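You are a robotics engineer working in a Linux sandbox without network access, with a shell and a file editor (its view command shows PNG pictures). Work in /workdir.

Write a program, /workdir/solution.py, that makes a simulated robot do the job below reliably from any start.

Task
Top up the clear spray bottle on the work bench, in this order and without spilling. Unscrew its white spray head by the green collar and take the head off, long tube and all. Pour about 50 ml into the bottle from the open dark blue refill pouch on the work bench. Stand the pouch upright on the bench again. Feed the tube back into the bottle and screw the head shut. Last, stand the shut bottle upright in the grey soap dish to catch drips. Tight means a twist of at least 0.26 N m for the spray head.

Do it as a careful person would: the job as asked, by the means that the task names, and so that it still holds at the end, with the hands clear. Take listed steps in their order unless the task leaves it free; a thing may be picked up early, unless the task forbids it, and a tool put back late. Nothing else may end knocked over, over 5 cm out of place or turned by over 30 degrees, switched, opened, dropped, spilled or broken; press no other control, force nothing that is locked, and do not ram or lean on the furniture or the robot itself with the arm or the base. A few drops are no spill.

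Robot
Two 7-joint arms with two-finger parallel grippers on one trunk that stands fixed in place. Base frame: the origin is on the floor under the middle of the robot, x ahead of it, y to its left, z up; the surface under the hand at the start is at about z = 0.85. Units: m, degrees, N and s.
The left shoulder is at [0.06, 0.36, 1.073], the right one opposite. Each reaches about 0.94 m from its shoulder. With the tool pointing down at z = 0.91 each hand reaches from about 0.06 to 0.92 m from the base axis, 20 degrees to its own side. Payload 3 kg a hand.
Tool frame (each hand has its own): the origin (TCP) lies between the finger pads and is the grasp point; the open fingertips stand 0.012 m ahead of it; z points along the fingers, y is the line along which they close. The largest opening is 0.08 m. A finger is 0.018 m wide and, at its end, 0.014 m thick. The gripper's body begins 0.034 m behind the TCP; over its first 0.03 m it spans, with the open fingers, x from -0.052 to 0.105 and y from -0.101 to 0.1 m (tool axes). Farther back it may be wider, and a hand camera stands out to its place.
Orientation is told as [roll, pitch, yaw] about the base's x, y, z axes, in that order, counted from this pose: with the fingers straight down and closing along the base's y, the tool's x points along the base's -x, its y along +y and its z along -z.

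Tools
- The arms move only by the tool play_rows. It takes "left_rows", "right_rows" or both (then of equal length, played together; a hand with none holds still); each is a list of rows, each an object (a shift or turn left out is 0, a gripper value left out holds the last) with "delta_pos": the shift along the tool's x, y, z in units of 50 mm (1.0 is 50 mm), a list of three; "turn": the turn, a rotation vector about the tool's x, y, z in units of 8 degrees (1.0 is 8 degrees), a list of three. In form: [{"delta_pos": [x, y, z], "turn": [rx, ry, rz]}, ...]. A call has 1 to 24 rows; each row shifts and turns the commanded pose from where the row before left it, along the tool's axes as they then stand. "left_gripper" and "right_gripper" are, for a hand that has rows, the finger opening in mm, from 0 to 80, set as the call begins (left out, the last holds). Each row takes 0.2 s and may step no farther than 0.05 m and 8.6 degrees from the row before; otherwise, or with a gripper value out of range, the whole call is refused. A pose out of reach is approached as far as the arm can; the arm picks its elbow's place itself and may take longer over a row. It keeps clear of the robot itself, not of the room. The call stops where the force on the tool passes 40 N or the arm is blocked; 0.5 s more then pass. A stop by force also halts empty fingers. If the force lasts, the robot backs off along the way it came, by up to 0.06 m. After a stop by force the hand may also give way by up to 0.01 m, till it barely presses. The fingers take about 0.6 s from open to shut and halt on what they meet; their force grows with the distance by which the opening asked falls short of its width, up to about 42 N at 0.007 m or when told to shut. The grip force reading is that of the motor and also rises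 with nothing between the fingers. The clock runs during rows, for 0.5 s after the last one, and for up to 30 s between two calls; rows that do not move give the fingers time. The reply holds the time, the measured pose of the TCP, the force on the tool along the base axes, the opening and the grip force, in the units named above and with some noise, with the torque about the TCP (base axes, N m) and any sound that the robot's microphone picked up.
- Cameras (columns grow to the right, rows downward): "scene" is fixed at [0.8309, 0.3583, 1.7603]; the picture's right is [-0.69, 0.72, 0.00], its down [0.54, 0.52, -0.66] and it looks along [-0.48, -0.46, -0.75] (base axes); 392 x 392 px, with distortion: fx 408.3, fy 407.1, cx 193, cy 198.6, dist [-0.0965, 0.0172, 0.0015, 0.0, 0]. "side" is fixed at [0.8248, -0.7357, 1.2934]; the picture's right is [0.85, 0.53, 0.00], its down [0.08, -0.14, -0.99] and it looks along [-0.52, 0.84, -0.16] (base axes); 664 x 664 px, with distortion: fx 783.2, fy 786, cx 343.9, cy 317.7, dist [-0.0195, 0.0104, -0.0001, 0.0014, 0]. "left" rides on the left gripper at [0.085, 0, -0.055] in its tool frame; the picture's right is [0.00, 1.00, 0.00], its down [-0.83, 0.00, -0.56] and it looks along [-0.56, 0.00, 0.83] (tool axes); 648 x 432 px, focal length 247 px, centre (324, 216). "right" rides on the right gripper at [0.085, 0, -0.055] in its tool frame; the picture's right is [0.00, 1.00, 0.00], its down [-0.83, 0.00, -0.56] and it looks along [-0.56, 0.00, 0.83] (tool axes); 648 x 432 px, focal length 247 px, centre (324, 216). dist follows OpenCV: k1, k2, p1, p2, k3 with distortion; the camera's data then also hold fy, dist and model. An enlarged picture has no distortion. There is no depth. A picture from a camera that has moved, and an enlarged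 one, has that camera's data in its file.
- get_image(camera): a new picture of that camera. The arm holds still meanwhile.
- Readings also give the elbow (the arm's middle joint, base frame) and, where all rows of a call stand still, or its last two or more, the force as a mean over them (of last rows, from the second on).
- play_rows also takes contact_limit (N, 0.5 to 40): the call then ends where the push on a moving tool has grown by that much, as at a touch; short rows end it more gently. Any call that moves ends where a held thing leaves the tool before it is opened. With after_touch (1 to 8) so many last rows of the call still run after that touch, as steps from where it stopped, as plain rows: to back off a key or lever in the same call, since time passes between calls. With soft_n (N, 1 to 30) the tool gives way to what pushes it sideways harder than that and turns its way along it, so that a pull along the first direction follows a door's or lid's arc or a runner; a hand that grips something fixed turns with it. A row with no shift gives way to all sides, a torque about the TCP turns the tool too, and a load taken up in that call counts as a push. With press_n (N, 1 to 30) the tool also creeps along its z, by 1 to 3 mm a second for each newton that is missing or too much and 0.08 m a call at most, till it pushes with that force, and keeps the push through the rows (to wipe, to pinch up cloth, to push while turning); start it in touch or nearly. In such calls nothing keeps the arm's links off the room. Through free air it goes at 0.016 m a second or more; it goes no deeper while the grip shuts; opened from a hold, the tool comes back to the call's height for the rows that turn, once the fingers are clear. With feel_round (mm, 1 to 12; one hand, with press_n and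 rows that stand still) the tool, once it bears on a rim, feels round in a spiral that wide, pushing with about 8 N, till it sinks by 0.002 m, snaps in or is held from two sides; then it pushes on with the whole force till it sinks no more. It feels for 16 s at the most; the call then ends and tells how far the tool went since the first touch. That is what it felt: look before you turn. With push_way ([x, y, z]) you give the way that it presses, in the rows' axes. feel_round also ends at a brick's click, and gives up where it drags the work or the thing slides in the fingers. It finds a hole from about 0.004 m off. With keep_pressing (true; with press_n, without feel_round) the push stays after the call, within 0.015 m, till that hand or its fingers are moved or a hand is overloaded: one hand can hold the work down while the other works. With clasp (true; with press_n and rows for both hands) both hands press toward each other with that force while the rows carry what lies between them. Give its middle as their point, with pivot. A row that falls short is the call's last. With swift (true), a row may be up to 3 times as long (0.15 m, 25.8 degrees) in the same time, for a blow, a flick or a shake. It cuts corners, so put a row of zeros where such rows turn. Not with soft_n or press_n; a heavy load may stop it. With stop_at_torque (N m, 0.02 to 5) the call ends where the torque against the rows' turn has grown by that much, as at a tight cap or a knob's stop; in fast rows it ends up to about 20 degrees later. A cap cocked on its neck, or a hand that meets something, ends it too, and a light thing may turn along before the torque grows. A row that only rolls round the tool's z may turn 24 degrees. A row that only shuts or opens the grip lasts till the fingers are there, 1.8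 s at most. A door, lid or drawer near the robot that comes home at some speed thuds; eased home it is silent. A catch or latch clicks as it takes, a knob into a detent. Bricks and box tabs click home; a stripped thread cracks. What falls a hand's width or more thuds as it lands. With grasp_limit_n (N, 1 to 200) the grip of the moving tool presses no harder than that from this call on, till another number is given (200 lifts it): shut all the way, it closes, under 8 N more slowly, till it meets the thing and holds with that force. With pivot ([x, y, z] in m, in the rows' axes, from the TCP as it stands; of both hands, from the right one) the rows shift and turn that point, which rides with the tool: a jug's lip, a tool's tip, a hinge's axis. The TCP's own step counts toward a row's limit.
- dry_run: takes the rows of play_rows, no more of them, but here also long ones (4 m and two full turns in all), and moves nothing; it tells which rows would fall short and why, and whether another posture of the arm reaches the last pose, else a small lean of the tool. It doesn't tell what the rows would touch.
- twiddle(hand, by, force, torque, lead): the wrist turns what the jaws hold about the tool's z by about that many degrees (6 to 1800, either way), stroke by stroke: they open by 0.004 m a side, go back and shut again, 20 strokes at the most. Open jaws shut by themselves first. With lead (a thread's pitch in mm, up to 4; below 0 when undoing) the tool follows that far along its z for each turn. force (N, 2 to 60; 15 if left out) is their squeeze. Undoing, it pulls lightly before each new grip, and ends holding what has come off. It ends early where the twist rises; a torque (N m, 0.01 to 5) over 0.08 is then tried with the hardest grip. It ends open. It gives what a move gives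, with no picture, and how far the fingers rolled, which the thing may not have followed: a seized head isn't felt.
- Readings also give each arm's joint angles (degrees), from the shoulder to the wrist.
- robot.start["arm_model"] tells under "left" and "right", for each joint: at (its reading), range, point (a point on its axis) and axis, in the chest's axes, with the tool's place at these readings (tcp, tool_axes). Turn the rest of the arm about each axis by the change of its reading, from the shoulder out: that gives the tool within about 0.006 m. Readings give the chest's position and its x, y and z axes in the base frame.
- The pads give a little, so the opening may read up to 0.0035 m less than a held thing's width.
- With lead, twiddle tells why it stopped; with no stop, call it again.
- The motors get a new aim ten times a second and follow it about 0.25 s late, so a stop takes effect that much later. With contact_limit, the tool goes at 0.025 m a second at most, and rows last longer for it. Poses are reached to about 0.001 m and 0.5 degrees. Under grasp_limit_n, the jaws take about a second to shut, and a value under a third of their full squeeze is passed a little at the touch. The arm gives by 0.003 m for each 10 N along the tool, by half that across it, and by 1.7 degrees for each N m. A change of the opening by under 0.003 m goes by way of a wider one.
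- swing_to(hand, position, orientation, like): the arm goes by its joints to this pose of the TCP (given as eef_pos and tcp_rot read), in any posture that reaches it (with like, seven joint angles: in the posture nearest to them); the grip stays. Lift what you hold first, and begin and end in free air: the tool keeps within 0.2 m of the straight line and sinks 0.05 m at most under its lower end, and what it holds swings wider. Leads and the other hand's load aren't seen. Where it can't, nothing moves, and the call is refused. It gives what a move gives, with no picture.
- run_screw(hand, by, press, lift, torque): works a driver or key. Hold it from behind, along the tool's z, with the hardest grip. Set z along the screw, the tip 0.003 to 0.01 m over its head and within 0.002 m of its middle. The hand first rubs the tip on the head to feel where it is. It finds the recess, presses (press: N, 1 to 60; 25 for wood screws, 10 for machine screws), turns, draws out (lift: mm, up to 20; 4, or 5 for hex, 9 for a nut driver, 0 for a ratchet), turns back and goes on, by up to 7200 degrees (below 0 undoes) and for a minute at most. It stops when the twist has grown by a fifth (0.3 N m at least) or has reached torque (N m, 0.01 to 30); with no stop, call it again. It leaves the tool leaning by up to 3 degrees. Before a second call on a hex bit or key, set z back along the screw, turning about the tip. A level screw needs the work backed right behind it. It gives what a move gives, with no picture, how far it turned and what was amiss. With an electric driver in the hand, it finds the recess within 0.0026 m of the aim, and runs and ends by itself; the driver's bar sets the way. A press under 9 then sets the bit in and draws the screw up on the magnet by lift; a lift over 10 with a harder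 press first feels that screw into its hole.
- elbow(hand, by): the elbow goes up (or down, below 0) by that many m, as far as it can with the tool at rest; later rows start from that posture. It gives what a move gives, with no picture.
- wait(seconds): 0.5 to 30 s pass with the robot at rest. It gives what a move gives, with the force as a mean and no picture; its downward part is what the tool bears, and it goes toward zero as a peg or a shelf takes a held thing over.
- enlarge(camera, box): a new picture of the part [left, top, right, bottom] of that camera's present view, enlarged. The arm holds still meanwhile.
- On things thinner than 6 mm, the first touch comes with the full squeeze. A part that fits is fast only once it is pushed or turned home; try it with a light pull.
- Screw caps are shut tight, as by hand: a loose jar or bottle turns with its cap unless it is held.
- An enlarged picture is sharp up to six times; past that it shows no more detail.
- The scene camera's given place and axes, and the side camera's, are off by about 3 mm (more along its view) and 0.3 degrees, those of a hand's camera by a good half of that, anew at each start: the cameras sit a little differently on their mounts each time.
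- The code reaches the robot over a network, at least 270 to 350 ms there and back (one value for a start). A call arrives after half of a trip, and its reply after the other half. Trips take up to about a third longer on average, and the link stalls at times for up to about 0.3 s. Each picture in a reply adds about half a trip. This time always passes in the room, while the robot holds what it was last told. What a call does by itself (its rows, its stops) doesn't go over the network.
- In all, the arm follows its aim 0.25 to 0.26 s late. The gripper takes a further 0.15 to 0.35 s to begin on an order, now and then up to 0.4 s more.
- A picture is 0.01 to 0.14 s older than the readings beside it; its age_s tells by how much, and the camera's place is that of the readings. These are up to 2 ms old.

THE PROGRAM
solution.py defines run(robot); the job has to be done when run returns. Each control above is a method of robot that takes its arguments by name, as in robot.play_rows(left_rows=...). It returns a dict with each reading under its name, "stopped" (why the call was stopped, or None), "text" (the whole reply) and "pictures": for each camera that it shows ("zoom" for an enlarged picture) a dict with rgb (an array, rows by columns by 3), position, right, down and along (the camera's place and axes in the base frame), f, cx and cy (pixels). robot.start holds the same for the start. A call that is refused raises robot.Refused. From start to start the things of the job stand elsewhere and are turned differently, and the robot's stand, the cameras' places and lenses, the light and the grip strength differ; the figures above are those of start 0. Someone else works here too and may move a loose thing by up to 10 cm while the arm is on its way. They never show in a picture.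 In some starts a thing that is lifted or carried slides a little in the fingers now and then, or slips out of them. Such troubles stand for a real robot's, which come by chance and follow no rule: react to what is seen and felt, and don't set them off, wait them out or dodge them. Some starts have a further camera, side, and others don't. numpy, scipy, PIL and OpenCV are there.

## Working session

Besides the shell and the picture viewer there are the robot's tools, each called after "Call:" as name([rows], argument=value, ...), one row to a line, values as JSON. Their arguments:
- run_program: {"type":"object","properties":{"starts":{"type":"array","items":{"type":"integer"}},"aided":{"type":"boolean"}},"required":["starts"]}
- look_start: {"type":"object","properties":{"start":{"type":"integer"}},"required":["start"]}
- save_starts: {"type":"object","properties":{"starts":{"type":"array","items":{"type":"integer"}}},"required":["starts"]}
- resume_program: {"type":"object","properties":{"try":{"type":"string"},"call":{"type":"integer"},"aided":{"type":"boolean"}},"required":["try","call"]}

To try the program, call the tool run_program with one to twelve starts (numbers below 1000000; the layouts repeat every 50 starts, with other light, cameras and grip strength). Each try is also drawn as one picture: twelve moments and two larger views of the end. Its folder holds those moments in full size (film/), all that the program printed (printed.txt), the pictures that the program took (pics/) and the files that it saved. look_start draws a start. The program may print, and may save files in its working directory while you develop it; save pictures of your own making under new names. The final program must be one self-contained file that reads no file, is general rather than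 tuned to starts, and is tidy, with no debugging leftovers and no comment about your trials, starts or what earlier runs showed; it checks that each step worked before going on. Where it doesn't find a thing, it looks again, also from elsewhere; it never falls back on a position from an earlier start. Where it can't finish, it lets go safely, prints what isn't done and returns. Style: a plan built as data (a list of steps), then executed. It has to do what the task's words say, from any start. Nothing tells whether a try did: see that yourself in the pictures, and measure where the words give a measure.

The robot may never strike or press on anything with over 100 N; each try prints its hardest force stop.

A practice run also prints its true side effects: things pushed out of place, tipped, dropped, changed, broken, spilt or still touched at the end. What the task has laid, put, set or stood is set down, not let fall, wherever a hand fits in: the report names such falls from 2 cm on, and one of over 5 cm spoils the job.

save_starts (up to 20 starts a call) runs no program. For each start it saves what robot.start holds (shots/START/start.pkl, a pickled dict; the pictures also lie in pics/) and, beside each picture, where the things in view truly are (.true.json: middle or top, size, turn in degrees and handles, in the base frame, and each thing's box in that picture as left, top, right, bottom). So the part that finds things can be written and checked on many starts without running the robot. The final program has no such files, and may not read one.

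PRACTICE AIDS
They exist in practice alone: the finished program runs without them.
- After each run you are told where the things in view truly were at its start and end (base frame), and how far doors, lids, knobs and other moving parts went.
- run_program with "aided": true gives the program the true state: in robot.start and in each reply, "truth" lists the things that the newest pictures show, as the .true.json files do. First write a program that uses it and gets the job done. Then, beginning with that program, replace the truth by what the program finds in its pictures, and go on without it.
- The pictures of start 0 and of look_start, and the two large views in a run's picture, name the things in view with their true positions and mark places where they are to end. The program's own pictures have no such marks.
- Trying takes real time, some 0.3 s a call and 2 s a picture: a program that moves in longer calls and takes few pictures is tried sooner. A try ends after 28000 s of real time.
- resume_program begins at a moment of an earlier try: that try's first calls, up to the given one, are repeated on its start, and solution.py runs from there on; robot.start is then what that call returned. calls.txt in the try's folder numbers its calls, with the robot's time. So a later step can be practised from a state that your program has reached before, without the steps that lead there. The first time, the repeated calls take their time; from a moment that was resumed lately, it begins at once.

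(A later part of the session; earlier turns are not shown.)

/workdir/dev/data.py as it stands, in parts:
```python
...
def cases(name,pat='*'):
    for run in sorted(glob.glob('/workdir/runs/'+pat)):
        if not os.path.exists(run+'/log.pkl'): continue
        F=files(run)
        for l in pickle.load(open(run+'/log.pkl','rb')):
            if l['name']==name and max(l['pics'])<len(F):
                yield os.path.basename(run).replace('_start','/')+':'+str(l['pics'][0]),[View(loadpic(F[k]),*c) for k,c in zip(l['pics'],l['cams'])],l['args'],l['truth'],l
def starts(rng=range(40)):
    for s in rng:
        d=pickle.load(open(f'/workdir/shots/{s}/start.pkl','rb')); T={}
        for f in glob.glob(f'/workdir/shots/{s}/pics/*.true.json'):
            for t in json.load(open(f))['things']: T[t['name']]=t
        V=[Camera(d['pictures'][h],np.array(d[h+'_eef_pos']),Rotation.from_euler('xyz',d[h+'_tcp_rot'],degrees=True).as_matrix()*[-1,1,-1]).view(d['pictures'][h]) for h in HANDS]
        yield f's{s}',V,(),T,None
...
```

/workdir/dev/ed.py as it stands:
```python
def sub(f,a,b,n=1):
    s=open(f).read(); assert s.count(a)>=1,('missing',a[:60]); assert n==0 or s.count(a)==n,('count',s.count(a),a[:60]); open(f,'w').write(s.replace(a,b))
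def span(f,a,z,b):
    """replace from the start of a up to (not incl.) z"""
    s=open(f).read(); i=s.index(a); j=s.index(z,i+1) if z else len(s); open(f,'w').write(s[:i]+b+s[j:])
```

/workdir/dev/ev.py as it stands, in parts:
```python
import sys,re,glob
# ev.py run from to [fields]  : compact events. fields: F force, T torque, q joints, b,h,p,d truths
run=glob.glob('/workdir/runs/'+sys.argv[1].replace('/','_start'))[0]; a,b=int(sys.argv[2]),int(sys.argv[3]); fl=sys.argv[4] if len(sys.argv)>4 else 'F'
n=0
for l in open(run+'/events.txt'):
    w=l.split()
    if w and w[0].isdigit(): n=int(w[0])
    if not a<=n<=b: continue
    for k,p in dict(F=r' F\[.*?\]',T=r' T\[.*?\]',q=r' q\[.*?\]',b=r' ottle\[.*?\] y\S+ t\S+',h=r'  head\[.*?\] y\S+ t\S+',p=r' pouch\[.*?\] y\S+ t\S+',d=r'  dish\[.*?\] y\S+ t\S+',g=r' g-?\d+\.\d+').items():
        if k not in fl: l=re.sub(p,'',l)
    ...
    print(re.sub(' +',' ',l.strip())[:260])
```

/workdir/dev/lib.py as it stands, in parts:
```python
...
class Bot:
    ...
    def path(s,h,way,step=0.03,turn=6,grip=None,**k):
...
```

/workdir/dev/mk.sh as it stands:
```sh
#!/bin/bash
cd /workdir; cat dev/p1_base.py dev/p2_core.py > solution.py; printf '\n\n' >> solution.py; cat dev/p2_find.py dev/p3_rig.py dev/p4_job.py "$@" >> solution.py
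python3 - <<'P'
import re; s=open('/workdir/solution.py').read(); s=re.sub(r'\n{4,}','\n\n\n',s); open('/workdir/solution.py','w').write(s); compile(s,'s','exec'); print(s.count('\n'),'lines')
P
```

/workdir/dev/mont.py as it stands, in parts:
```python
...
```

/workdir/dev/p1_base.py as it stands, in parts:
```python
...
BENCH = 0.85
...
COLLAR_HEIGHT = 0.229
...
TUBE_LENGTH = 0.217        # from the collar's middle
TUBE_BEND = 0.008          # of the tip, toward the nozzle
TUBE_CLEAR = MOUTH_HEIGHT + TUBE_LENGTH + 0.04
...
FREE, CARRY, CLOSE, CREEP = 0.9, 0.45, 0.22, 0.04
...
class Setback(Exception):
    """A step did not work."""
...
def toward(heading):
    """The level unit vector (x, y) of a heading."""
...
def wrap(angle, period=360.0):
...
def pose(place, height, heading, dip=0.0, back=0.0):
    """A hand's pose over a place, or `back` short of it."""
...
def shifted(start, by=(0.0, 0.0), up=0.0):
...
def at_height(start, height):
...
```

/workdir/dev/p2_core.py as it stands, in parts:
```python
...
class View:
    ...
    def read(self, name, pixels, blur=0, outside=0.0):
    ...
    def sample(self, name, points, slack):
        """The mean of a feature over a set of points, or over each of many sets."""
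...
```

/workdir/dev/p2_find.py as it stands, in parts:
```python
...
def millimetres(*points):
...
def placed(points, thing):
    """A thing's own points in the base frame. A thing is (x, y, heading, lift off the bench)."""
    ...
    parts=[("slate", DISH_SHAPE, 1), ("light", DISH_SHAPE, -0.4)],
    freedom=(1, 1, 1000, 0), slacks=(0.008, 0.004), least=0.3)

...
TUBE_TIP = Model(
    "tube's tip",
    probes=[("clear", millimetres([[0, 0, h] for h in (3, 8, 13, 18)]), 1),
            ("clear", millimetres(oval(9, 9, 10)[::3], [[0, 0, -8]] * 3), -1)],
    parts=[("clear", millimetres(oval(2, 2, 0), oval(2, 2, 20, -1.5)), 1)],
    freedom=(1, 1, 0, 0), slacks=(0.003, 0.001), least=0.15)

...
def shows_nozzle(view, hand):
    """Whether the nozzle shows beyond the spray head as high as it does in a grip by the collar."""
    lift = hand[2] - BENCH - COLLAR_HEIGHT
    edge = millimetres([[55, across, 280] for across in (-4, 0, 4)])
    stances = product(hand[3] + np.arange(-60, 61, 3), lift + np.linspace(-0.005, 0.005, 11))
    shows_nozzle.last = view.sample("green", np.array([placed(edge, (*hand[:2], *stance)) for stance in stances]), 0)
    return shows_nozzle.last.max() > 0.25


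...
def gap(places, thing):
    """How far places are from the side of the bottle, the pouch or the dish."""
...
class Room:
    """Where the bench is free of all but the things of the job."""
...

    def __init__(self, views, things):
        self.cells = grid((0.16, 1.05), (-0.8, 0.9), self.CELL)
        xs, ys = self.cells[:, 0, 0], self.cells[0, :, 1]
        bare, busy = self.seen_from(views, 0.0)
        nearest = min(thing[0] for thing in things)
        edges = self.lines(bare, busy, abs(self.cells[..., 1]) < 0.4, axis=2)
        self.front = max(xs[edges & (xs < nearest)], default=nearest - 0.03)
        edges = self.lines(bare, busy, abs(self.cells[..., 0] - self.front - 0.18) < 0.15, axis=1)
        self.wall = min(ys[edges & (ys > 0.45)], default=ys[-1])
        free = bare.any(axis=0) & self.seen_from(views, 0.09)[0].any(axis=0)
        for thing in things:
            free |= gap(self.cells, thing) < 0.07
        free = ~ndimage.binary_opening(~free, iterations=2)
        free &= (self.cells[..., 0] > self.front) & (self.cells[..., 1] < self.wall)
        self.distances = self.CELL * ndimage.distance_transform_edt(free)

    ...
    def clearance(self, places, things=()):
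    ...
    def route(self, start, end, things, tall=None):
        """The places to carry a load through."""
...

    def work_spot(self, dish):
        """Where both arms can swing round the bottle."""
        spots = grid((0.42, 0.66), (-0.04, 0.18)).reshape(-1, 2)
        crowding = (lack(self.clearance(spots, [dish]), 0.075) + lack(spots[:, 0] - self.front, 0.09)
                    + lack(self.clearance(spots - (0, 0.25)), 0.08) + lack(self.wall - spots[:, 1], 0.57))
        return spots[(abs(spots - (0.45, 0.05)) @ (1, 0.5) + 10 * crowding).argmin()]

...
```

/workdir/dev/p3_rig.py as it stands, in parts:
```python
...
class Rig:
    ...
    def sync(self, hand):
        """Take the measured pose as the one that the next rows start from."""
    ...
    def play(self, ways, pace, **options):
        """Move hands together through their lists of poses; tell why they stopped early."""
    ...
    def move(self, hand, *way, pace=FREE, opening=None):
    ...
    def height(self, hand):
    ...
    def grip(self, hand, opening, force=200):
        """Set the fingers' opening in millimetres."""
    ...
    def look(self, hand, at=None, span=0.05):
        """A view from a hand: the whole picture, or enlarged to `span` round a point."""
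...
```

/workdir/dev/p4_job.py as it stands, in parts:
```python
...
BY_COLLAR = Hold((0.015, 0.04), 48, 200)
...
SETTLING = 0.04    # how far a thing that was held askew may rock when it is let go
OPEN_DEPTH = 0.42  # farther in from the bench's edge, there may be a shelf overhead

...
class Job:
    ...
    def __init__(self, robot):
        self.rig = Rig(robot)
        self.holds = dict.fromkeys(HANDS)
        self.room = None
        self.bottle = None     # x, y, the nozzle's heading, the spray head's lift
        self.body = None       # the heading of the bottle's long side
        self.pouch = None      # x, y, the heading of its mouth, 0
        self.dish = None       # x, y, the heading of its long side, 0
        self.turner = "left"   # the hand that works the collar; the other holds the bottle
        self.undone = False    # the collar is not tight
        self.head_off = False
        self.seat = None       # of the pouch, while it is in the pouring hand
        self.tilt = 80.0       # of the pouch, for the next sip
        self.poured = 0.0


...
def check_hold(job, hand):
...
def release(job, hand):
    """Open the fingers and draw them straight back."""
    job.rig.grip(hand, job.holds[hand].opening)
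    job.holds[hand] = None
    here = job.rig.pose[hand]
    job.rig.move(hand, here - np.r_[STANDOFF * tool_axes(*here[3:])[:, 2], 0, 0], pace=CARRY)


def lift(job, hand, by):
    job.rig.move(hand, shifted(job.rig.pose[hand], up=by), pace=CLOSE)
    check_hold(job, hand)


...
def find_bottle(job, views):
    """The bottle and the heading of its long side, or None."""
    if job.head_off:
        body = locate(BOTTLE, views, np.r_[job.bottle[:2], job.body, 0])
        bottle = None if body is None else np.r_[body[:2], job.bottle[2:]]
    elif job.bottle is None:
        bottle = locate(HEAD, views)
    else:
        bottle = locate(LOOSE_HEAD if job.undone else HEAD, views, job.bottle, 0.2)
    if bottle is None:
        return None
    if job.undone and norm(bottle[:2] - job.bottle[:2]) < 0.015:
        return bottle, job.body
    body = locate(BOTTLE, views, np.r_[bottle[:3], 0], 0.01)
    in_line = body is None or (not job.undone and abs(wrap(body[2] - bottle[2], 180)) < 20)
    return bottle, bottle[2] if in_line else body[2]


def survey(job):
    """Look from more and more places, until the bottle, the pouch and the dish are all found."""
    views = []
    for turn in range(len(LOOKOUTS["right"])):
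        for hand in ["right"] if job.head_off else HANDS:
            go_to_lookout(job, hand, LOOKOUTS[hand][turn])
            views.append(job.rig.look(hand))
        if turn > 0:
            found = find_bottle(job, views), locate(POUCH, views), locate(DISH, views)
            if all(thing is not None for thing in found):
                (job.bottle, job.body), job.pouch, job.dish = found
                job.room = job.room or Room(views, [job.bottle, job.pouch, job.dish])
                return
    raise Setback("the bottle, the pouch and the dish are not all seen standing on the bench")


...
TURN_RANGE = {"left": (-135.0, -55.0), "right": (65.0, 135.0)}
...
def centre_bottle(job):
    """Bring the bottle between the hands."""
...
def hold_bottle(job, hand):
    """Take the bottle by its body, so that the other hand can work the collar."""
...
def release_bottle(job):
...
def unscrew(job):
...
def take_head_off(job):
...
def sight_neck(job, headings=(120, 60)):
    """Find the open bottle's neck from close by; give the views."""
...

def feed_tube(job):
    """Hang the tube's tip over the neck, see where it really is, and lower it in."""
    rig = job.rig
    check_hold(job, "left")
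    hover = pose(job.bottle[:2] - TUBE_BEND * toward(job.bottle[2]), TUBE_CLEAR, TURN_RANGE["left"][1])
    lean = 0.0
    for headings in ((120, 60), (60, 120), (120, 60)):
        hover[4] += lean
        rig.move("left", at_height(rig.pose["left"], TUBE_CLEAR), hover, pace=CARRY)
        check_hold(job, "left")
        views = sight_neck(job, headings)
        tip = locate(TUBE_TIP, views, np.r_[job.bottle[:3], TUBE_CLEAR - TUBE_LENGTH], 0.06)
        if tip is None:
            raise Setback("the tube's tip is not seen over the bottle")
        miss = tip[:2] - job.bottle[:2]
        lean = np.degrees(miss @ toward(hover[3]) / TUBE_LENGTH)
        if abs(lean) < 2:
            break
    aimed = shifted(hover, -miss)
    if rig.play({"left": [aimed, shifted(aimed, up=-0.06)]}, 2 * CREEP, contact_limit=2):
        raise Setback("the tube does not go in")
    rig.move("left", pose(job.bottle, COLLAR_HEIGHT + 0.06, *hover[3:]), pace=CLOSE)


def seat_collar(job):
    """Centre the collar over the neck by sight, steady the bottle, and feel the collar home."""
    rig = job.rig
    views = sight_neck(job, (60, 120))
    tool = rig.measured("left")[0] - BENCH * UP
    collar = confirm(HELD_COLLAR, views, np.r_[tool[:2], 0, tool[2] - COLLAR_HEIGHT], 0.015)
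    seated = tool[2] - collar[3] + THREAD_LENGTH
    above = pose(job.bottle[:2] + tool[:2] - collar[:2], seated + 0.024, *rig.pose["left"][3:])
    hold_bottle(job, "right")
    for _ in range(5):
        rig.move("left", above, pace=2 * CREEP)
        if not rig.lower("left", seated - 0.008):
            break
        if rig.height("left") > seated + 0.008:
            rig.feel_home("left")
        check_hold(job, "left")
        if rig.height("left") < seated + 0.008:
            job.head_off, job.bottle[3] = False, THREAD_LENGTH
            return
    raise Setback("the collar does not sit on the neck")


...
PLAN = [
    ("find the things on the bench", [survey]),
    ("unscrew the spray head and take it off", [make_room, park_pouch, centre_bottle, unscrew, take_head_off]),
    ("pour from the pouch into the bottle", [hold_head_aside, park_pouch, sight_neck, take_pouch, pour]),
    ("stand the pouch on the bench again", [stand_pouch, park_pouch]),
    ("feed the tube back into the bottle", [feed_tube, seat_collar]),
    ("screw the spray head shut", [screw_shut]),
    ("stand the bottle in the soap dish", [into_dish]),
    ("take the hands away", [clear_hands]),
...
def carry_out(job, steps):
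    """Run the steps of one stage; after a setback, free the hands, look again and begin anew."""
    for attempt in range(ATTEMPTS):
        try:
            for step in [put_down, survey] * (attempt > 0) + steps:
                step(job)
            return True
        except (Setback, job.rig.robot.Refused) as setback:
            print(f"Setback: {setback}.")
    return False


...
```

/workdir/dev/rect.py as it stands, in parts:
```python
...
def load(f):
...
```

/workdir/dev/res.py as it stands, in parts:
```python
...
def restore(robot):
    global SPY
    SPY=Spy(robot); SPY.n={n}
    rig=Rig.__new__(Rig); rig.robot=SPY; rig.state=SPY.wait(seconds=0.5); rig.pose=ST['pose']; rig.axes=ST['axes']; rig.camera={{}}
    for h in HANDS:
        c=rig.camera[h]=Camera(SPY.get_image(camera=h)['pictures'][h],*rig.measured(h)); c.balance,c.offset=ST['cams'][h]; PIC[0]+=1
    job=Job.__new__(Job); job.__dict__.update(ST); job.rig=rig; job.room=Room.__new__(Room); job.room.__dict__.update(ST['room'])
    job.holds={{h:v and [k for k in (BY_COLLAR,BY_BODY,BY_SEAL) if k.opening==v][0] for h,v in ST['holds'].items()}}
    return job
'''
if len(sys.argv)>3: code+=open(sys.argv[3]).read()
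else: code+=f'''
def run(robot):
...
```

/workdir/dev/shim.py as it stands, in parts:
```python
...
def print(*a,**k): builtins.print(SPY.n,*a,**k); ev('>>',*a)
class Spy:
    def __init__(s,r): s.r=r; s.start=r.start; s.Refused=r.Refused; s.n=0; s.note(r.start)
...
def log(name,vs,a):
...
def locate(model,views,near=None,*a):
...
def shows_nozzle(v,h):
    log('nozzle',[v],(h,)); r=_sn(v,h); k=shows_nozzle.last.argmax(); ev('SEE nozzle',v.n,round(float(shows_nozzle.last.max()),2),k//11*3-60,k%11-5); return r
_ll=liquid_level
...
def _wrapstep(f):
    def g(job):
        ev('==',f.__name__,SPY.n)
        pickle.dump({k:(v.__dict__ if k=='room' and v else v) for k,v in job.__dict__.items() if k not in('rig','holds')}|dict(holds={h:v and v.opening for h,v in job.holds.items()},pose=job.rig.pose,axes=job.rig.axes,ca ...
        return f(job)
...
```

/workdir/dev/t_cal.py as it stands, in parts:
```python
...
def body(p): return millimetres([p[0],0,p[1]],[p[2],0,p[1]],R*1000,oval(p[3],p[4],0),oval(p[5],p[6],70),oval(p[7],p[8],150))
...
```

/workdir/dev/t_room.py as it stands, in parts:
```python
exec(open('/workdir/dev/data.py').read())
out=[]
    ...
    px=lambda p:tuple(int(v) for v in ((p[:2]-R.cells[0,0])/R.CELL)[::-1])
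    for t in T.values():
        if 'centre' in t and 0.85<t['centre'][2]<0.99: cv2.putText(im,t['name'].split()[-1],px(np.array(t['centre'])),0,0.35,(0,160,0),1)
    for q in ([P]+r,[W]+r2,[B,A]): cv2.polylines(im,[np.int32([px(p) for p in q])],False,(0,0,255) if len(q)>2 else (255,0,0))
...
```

View /workdir/tmp/m2.png

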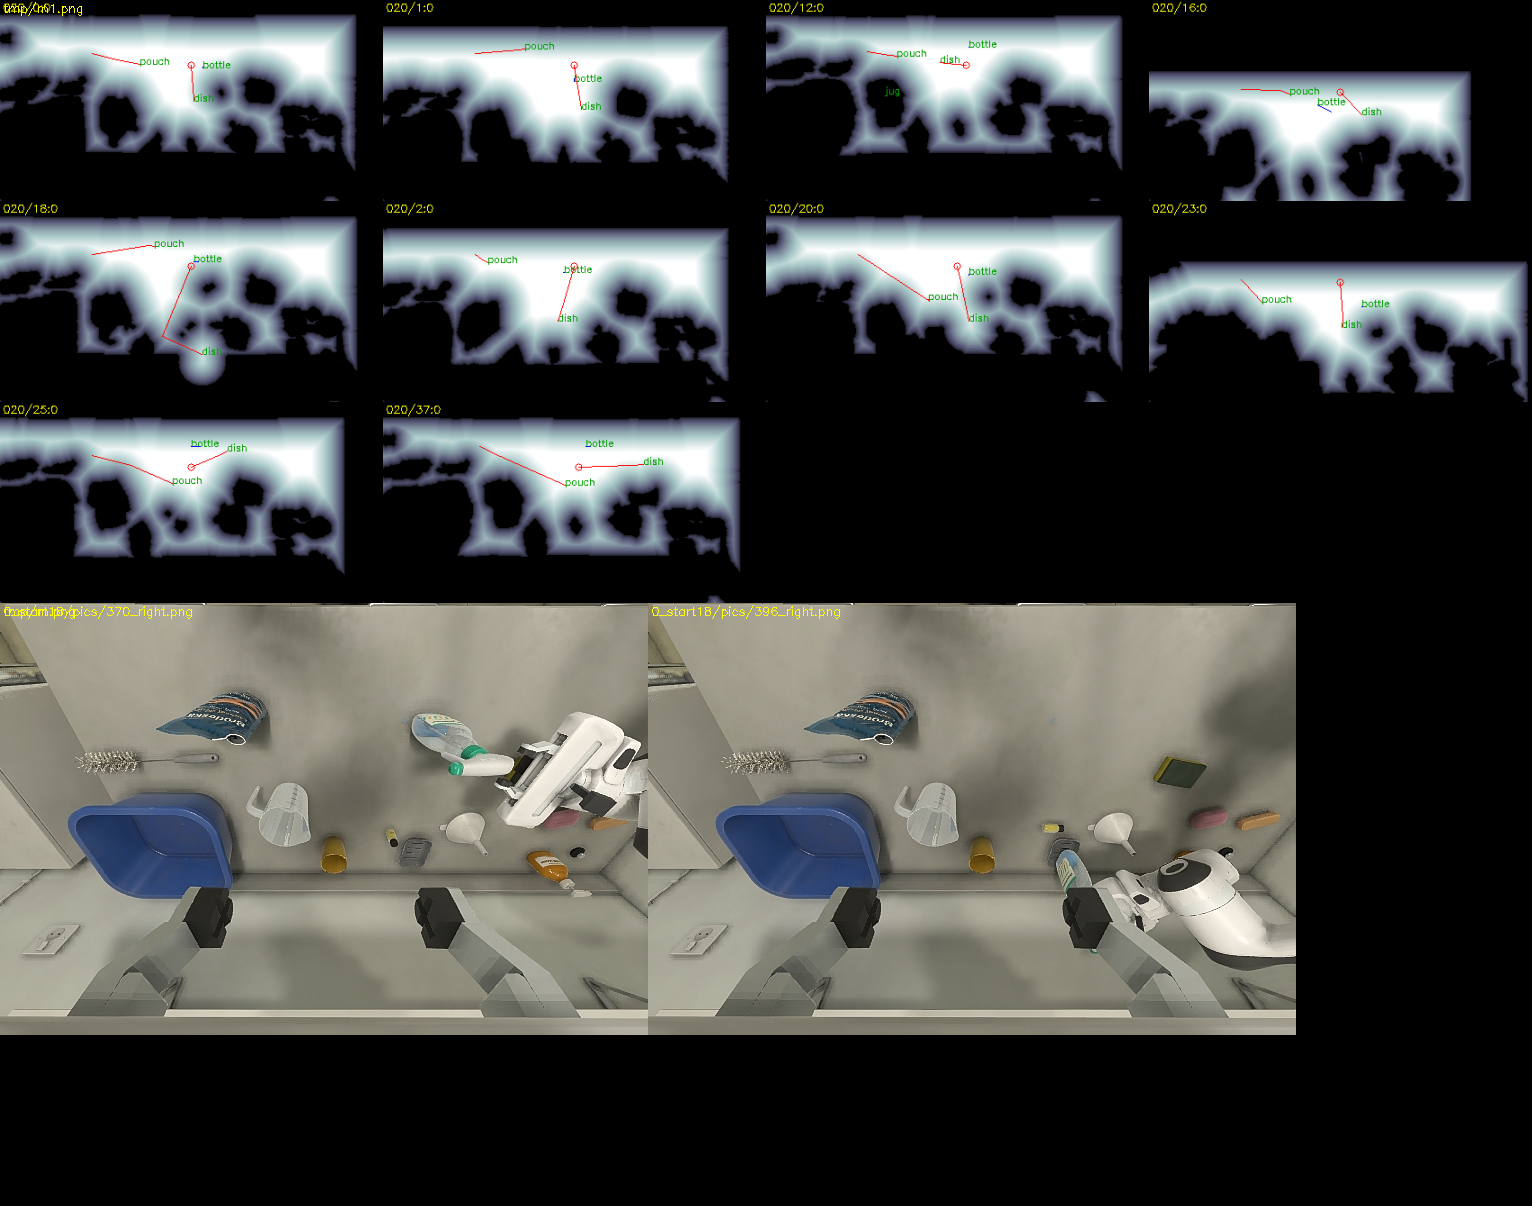

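```bash
cd /workdir; cat > tmp/t.py <<'E'
exec(open('/workdir/dev/data.py').read())
for n,V,a,T,l in list(cases('nozzle','020*'))[::2]:
    hand=a[0]; lift = hand[2] - BENCH - COLLAR_HEIGHT
    print(n,[int(10*V[0].sample('green',np.array([placed(millimetres([[55, c, h] for c in (-4, 0, 4)]),(*hand[:2],hand[3]+d,lift)) for d in range(-66,67,3)]),0).max()) for h in range(282,258,-2)])
E
python3 tmp/t.py
sed -i 's/free |= gap(self.cells, thing) < 0.07/free |= gap(self.cells, thing) < 0.025/' dev/p2_find.py
python3 - <<'E'
import sys; sys.path.insert(0,'/workdir/dev')
from ed import *
f='/workdir/dev/t_room.py'
sub(f,"    for t in T.values():\n","    L=pickle.load(open('/workdir/runs/'+n.split(':')[0].replace('/','_start')+'/log.pkl','rb'))\n    for t in (L[len(L)//2]['truth']|T).values():\n")
sub(f,"cv2.putText(im,t['name'].split()[-1],px(np.array(t['centre'])),0,0.35,(0,160,0),1)","cv2.putText(im,t['name'].split()[-1][0],px(np.array(t['centre'])),0,0.35,(0,200,0),1); cv2.circle(im,px(np.array(t['centre'])),1,(0,255,255))")
E
python3 dev/t_room.py '020*' >/dev/null
```

```text
020/0:62 [0, 0, 0, 6, 8, 6, 4, 3, 2, 3, 2, 2]
020/1:62 [0, 0, 0, 2, 6, 3, 2, 2, 1, 1, 0, 0]
020/16:70 [0, 0, 0, 0, 6, 4, 2, 1, 1, 0, 0, 0]
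020/18:65 [0, 0, 0, 1, 6, 4, 2, 2, 2, 1, 1, 0]
020/2:62 [0, 0, 0, 2, 2, 0, 0, 0, 0, 0, 0, 0]
020/20:62 [0, 0, 0, 4, 5, 2, 2, 1, 1, 1, 0, 0]
020/23:69 [0, 0, 0, 5, 4, 2, 1, 0, 0, 0, 0, 0]
020/25:80 [0, 0, 0, 0, 5, 4, 2, 1, 1, 1, 0, 0]
020/25:88 [0, 0, 0, 5, 7, 3, 2, 1, 1, 0, 0, 0]
020/37:63 [0, 0, 0, 3, 3, 1, 0, 0, 0, 0, 0, 0]
```

View /workdir/tmp/m.png

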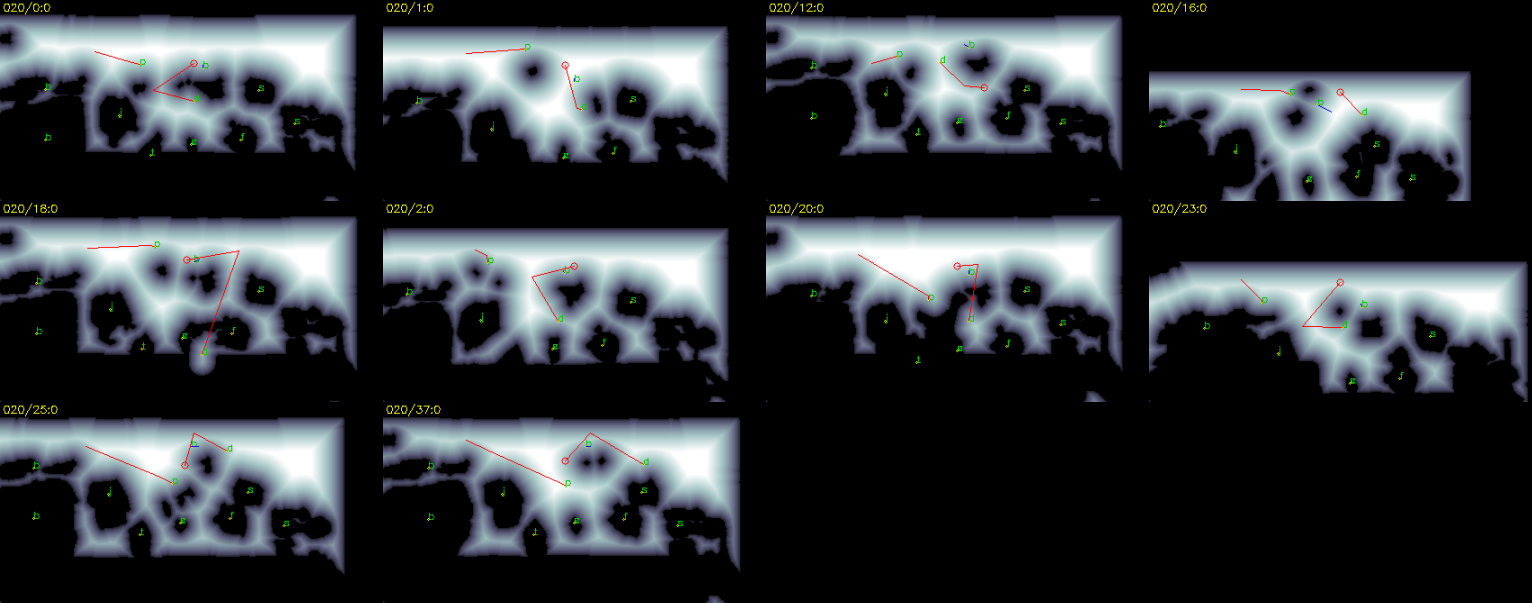

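```bash
cd /workdir; cat > tmp/edit.py <<'E'
import sys; sys.path.insert(0,'/workdir/dev')
from ed import *
B,F,R,J=[f'/workdir/dev/{n}.py' for n in('p1_base','p2_find','p3_rig','p4_job')]
sub(F,'def __init__(self, views, things):','def __init__(self, views, bottle, pouch, dish):')
sub(F,'nearest = min(thing[0] for thing in things)','nearest = min(bottle[0], pouch[0], dish[0])')
sub(F,'''        for thing in things:
            free |= gap(self.cells, thing) < 0.025
''','''        for thing, hidden in ((bottle, 0.08), (pouch, 0.07), (dish, 0.025)):
            free |= gap(self.cells, thing) < hidden
''')
sub(F,'self.distances = self.CELL * ndimage.distance_transform_edt(free)','self.distances = self.CELL * (ndimage.distance_transform_edt(free) - ndimage.distance_transform_edt(~free))')
sub(F,'''    def work_spot(self''','''    def is_tight(self, route):
        return self.clearance(np.linspace(route[:-1], route[1:], 40)).min() < 0.055

    def work_spot(self''')
sub(F,'[[55, across, 280]','[[55, across, 274]'); sub(F,'np.arange(-60, 61, 3)','np.arange(-66, 67, 3)'); sub(F,'last.max() > 0.25','last.max() > 0.12')
sub('/workdir/dev/shim.py','k//11*3-60','k//11*3-66')
sub(F,'slacks=(0.003, 0.001), least=0.15)','slacks=(0.003, 0.001), least=0.28)')
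sub(F,'slacks=(0.008, 0.004), least=0.3)','slacks=(0.008, 0.004), least=0.25)')
sub(J,'''        self.room = None
''','''        self.views = []        # of the whole bench
        self.room = None
''')
sub(J,'''                job.room = job.room or Room(views, [job.bottle, job.pouch, job.dish])
''','''                job.views = job.views[:4] + views
                job.room = Room(job.views, job.bottle, job.pouch, job.dish)
''')
sub(J,'''    here = job.rig.pose[hand]
    longest = norm(np.diff([here[:2], *route], axis=0), axis=1).argmax()
    job.rig.move(hand, *[np.r_[place, here[2], heading if leg >= longest else here[3], here[4]]
                         for leg, place in enumerate(route)], pace=CARRY)
''','''    here = job.rig.pose[hand]
    places = np.array([here[:2], *route])
    if job.room.is_tight(places):
        here = at_height(here, OVER_SMALL_THINGS)
    longest = norm(np.diff(places, axis=0), axis=1).argmax()
    job.rig.move(hand, here, *[np.r_[place, here[2], heading if leg >= longest else here[3], here[4]]
                               for leg, place in enumerate(route)], pace=CARRY)
''')
sub(J,'''OPEN_DEPTH =''','''OVER_SMALL_THINGS = COLLAR_HEIGHT + 0.072
OPEN_DEPTH =''')
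sub(J,'abs(wrap(body[2] - bottle[2], 180)) < 20','abs(wrap(body[2] - bottle[2], 180)) < 30')
sub(J,'[into_dish]),','[survey, into_dish]),')
sub(J,'''            for step in [put_down, survey] * (attempt > 0) + steps:''','''            for step in dict.fromkeys([put_down, survey] * (attempt > 0) + steps):''')
span(J,'def feed_tube','def seat_collar','''def aim_tube(job):
    """Tip the left hand until the tube is seen hanging straight; give the pose that has it over the neck."""
    rig = job.rig
    hover = pose(job.bottle[:2] - TUBE_BEND * toward(job.bottle[2]), TUBE_CLEAR, TURN_RANGE["left"][1])
    for headings in [(120, 60), (60, 120)] * 4:
        check_hold(job, "left")
        rig.move("left", at_height(rig.pose["left"], TUBE_CLEAR), hover, pace=CARRY)
        views = sight_neck(job, headings)
        tip = locate(TUBE_TIP, views, np.r_[job.bottle[:3], TUBE_CLEAR - TUBE_LENGTH], 0.06)
        if tip is None:
            hover[4] = wrap(hover[4] - 1, 66) - 12
            continue
        miss = tip[:2] - job.bottle[:2]
        lean = np.degrees(miss @ toward(hover[3]) / TUBE_LENGTH)
        if abs(lean) < 2:
            return shifted(hover, -miss)
        hover[4] = np.clip(hover[4] + lean, -45, 21)
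    raise Setback("the tube's tip is not seen over the bottle")


def right_head(job):
    """Turn a spray head that has swung in the fingers upright again, with the bottle's neck guiding its tube."""
    rig = job.rig
    here = rig.pose["left"]
    hold_bottle(job, "right")
    rig.grip("left", 0, 12)
    rig.move("left", np.r_[here[:4], 5], np.r_[here[:4], 0], pace=CLOSE)
    rig.grip("left", 0, BY_COLLAR.force)
    release_bottle(job)


def feed_tube(job):
    """Lower the tube into the bottle, until the collar hangs level a little above the neck."""
    rig = job.rig
    for _ in range(3):
        aimed = aim_tube(job)
        if rig.play({"left": [aimed, shifted(aimed, up=-0.06)]}, 2 * CREEP, contact_limit=2):
            raise Setback("the tube does not go in")
        upright = abs(aimed[4]) < 8
        rig.move("left", pose(job.bottle, COLLAR_HEIGHT + (0.06 if upright else 0.12), *aimed[3:]), pace=CLOSE)
        if upright:
            return
        right_head(job)
    raise Setback("the spray head does not come upright in the fingers")


''')
E
python3 tmp/edit.py; cp runs/020_start12/job_199.pkl runs/020_start12/job_201.pkl; echo "== feed_tube 201" >> runs/020_start12/events.txt
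cat > tmp/e1.py <<'E'
def run(robot):
    job=restore(robot); job.rig.sync('left'); feed_tube(job); seat_collar(job); print('seated')
E
python3 dev/res.py 020/12 201 tmp/e1.py
```

```text
1410 lines
feed_tube
```

Call:
resume_program(try="020_start12", call=201, aided=true)

```text
start 12: the program ran to its end; ended at 551 s after 57 calls; force stops 0; side effects: spray bench is still touched; spray bench/cap is still touched; picture: runs/021_start12/film.png
truly, at the start (base frame, m): spray bottle middle [0.368, 0.1, 0.969], turned -90.0 degrees; open refill pouch middle [0.41, -0.22, 0.975], turned -94.0 degrees; bench top top [0.585, -0.02, 0.85], turned -90.0 degrees; soap dish middle [0.437, -0.025, 0.862], turned -8.0 degrees; spray head middle [0.368, 0.099, 0.999], turned -90.0 degrees; spray nozzle middle [0.368, 0.052, 1.12], turned to 90.0 degrees (shut 0.0, open 90.0); trigger middle [0.368, 0.066, 1.088], turned to -0.0 degrees (shut 0.0, open 19.0); measuring jug middle [0.579, -0.27, 0.922], turned -120.0 degrees
truly, at the end (base frame, m): spray bottle middle [0.452, 0.088, 0.969], turned -89.0 degrees; open refill pouch middle [0.391, -0.344, 0.975], turned 81.0 degrees; bench top top [0.585, -0.02, 0.85], turned -90.0 degrees; soap dish middle [0.437, -0.025, 0.862], turned -8.0 degrees; spray head middle [0.453, 0.088, 1.003], turned -4.0 degrees; trigger middle [0.485, 0.086, 1.093], turned to -0.0 degrees (shut 0.0, open 19.0); spray nozzle middle [0.5, 0.085, 1.124], turned to 90.0 degrees (shut 0.0, open 90.0); vial cap middle [0.708, 0.05, 0.904], turned -90.0 degrees; oil vial middle [0.708, 0.05, 0.879], turned -90.0 degrees; scouring sponge middle [0.56, 0.35, 0.865]; funnel middle [0.688, 0.27, 0.912], turned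 -90.0 degrees; measuring jug middle [0.579, -0.27, 0.922], turned -120.0 degrees; plastic tumbler middle [0.758, -0.13, 0.896], turned -90.0 degrees
truly, parts that move: spray nozzle turns from 0 (shut) to 90 (open) degrees: 90 at the start, 90 to 90 on the way, 90 at the end; trigger turns from 0 (shut) to 19 (open) degrees: -0 at the start, -0 to -0 on the way, -0 at the end
258 seated
```

```bash
cd /workdir; dev/mk.sh; python3 dev/ev.py 021/12 200 300 hFq | grep -v "R \[.*w.0[37]\|SEE neck" | cut -c1-175
```

```text
1334 lines
202 wait L F[.0,-.25,-.4] R F[.06,-.07,.02]
205 441.5 L [.4454,.0855,1.3454] F[-1.0,-.6,.3] w.0321 q[29,-40,5,140,116,25,65] | head[.418,.125,1.283] y2.0 t38
SEE tip [2,3] [.4276,.0328,739.8934,.278] .2 NONE err [-24.4,-55.2] 109
210 452.6 L [.4456,.0857,1.3449] F[1.0,.1,.5] w.0324 q[24,-41,6,144,138,38,46] | head[.427,.113,1.273] y-1.0 t25
SEE tip [4,5] [.428,.0335,739.8934,.278] .2 NONE err [-24.0,-54.5] 109
215 460.0 L [.4456,.086,1.3446] F[.2,.3,.4] w.0324 q[23,-40,5,149,150,53,35] | head[.437,.099,1.268] y-4.0 t12
SEE tip [6,7] [.4285,.1214,739.8934,.278] .24 NONE err [-23.5,33.4] 109
220 467.4 L [.4451,.0855,1.3447] F[-.3,-.4,-.9] w.0324 q[24,-36,4,153,159,71,27] | head[.446,.084,1.266] y-4.0 t1
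SEE tip [8,9] [.454,.0826,739.8934,.278] .54 err [2.0,-5.4] 109
225 477.5 {contact_limit: 2} L [.443,.0904,1.2863] F[.5,1.0,-.4] w.0324 q[24,-32,2,159,159,81,24] | head[.444,.089,1.208] y-4.0 t1
226 480.3 L [.4527,.0877,1.1997] F[-.1,.4,.4] w.0324 q[24,-18,1,162,157,97,17] | head[.454,.086,1.121] y-4.0 t1
230 489.2 {right: 0,grasp_limit_n: 35} R [.4516,.0703,.9597] F[.6,.4,.3] w.05 q[-15,27,48,134,110,61,17] | head[.454,.086,1.121] y-4.0 t1
231 490.9 {left: 0,grasp_limit_n: 12} L [.4526,.0877,1.1996] F[.1,-.4,.6] w.0325 q[24,-18,1,162,157,97,17] | head[.454,.086,1.121] y-4.0 t1
232 494.7 L [.4533,.087,1.1995] F[1.0,-.9,-.4] w.0326 q[22,-32,4,159,148,59,29] | head[.45,.092,1.121] y-4.0 t7
233 498.5 L [.4529,.0875,1.2001] F[1.0,.4,-1.0] w.0322 q[23,-35,6,154,135,40,41] | head[.453,.088,1.12] y-4.0 t3
234 499.7 {left: 0,grasp_limit_n: 200} L [.453,.0875,1.2] F[-.1,-.2,.0] w.032 q[23,-35,6,154,135,40,41] | head[.453,.088,1.12] y-4.0 t3
237 507.0 L [.445,.0862,1.3456] F[.9,.0,.4] w.032 q[28,-41,6,140,116,26,66] | head[.444,.088,1.266] y-4.0 t4
SEE tip [10,11] [.4459,.0943,739.8934,.278] .56 err [-6.1,6.3] 109
242 514.9 L [.445,.086,1.3451] F[-.4,-.1,-.7] w.032 q[27,-41,6,141,120,27,62] | head[.446,.085,1.265] y-4.0 t2
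SEE tip [12,13] [.45,.0878,739.8934,.278] .6 err [-2.0,-.2] 109
247 524.7 {contact_limit: 2} L [.4471,.0857,1.2847] F[.5,-.2,-.3] w.032 q[25,-40,6,147,129,33,52] | head[.448,.085,1.205] y-4.0 t2
248 528.7 L [.4514,.0878,1.1385] F[-.4,-.3,-.4] w.032 q[21,-29,6,159,143,51,31] | head[.452,.087,1.059] y-4.0 t2
SEE held [14,15] [.454,.0843,.0,.0611] .46 err [2.0,-2.7] 4
256 544.6 {right: 0,grasp_limit_n: 35} R [.4523,.0697,.9596] F[-.4,.5,.0] w.0498 q[-17,28,50,134,110,60,16] | head[.452,.087,1.059] y-4.0 t2
257 547.6 L [.4499,.0907,1.1054] F[.5,.4,-1.2] w.032 q[20,-26,6,161,144,56,27] | head[.451,.09,1.026] y-4.0 t2
258 551.2 {contact_limit: 2.5} L [.4504,.0907,1.0833] F[.9,.3,.5] w.032 q[20,-22,6,162,145,60,23] STOP row 14 (left hand): the force on the tool changed by as much as was aske
>> seated
```

```bash
cd /workdir; python3 - <<'E'
import glob,json,pickle,numpy as np
for r in sorted(glob.glob('runs/020*')):
    s=r.split('start')[1]; T={}
    for f in glob.glob(f'/workdir/shots/{s}/pics/*.true.json'):
        for t in json.load(open(f))['things']: T[t['name']]=t
    L=pickle.load(open(r+'/log.pkl','rb'))[0]['truth']
    print(s,[round(1000*np.linalg.norm(np.subtract(L[n]['centre'],T[n]['centre']))) for n in('spray bottle','open refill pouch','soap dish')],end='; ')
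import sys; sys.path.insert(0,'/workdir/dev')
from ed import *
B,F,R,J=[f'/workdir/dev/{n}.py' for n in('p1_base','p2_find','p3_rig','p4_job')]
sub(F,'least=0.28)','least=0.33)')
sub(J,'def aim_tube(job):','''def regain_head(job):
    """Take the spray head off again if it has slipped out of the fingers onto the bottle."""
    if not job.head_off:
        centre_bottle(job)
        unscrew(job)
        take_head_off(job)


def aim_tube(job):''')
sub(J,'[feed_tube, seat_collar]','[regain_head, feed_tube, seat_collar]')
sub('/workdir/dev/res.py',"if len(sys.argv)>3: code+=open(sys.argv[3]).read()\nelse: code","extra=open(sys.argv[3]).read() if len(sys.argv)>3 else ''\ncode+=extra\nif 'def run' not in extra: code")
sub('/workdir/dev/res.py',"job.rig=rig;","job.rig=rig; job.views=[];")
sub('/workdir/dev/shim.py',"('rig','holds')","('rig','holds','views')")
E
cat > tmp/e1.py <<'E'
_hha=hold_head_aside; N=[0,0,0]
def drop(job,h='left'):
    job.rig.grip(h,48); job.rig.grip(h,48); job.rig.look('right'); job.rig.look(h)
    print('dropped',*[(TR[n]['centre'],TR[n]['yaw'],TR[n]['tilt']) for n in('spray head','spray bottle')]); check_hold(job,h)
def hold_head_aside(job):
    if N[0]<1:
        N[0]+=1; job.rig.move('left',shifted(job.rig.pose['left'],up=0.035),pace=CLOSE); drop(job)
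    _hha(job)
_sn2=sight_neck
def sight_neck(job,*a):
    if N[1]<1 and job.rig.height('left')<0.3 and norm(job.rig.pose['left'][:2]-job.bottle[:2])<.02:
        N[1]+=1; drop(job)
    return _sn2(job,*a)
_carry=carry
def carry(job,hand,route,heading):
    if N[2]<2 and job.holds[hand] is BY_COLLAR:
        N[2]+=1; job.rig.move(hand,shifted(job.rig.pose[hand],(0.1,0.02) if N[2]==1 else (-0.1,0)),pace=CARRY,opening=48); drop(job,hand)
    _carry(job,hand,route,heading)
del PLAN[2:4]
E
python3 dev/res.py 020/12 106 tmp/e1.py
```

```text
0 [0, 0, 0]; 1 [0, 0, 0]; 12 [0, 0, 0]; 16 [0, 0, 0]; 18 [0, 0, 0]; 2 [0, 0, 0]; 20 [0, 0, 0]; 23 [0, 0, 0]; 25 [0, 0, 0]; 37 [0, 0, 0]; 1447 lines
take_head_off
```

Call:
resume_program(try="020_start12", call=106, aided=true)

```text
start 12: the program ran to its end; ended at 415 s after 87 calls; force stops 0; side effects: none; picture: runs/022_start12/film.png
truly, at the start (base frame, m): spray bottle middle [0.368, 0.1, 0.969], turned -90.0 degrees; open refill pouch middle [0.41, -0.22, 0.975], turned -94.0 degrees; bench top top [0.585, -0.02, 0.85], turned -90.0 degrees; soap dish middle [0.437, -0.025, 0.862], turned -8.0 degrees; spray head middle [0.368, 0.099, 0.999], turned -90.0 degrees; spray nozzle middle [0.368, 0.052, 1.12], turned to 90.0 degrees (shut 0.0, open 90.0); trigger middle [0.368, 0.066, 1.088], turned to -0.0 degrees (shut 0.0, open 19.0); measuring jug middle [0.579, -0.27, 0.922], turned -120.0 degrees
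truly, at the end (base frame, m): spray bottle middle [0.484, 0.052, 0.969], turned -13.0 degrees; open refill pouch middle [0.415, -0.39, 0.975], turned 80.0 degrees; bench top top [0.585, -0.02, 0.85], turned -90.0 degrees; soap dish middle [0.437, -0.025, 0.862], turned -8.0 degrees; spray head middle [0.485, 0.053, 1.003], turned 72.0 degrees; spray nozzle middle [0.499, 0.098, 1.124], turned to 90.0 degrees (shut 0.0, open 90.0); trigger middle [0.495, 0.084, 1.093], turned to -0.0 degrees (shut 0.0, open 19.0); vial cap middle [0.708, 0.05, 0.904], turned -90.0 degrees; measuring jug middle [0.579, -0.27, 0.922], turned -120.0 degrees; oil vial middle [0.708, 0.05, 0.879], turned -90.0 degrees; plastic tumbler middle [0.758, -0.13, 0.896], turned -90.0 degrees
truly, parts that move: spray nozzle turns from 0 (shut) to 90 (open) degrees: 90 at the start, 90 to 90 on the way, 90 at the end; trigger turns from 0 (shut) to 19 (open) degrees: -0 at the start, -0 to -0 on the way, -0 at the end; middle bench drawer slides from 0 (shut) to 340 (open) mm: 0 at the start, 0 to 0 on the way, 0 at the end; left bench drawer slides from 0 (shut) to 340 (open) mm: 0 at the start, 0 to 0 on the way, 0 at the end; right bench drawer slides from 0 (shut) to 340 (open) mm: 0 at the start, 0 to 0 on the way, 0 at the end
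114 dropped ([0.451, 0.097, 1.005], -29.0, 6) ([0.454, 0.09, 0.969], -119.0, 1)
114 Setback: the left hand has lost its hold.
149 Setback: the left hand has lost its hold.
182 Setback: the right hand cannot reach its goal.
185 Setback: a move of the right hand was stopped: stopped in row 3 (right hand): the arm was blocked (hand on something outside); the commanded pose is now the measured one.
188 Setback: a move of the right hand was stopped: stopped in row 3 (right hand): the arm was blocked (hand on something outside); the commanded pose is now the measured one.
191 Setback: a move of the right hand was stopped: stopped in row 3 (right hand): the arm was blocked; the commanded pose is now the measured one.
191 Not done: unscrew the spray head and take it off; feed the tube back into the bottle; screw the spray head shut; stand the bottle in the soap dish; take the hands away
193 The hands stay where they are: a move of the right hand was stopped: stopped in row 3 (right hand): the arm was blocked (hand on something outside); the commanded pose is now the measured one.
```

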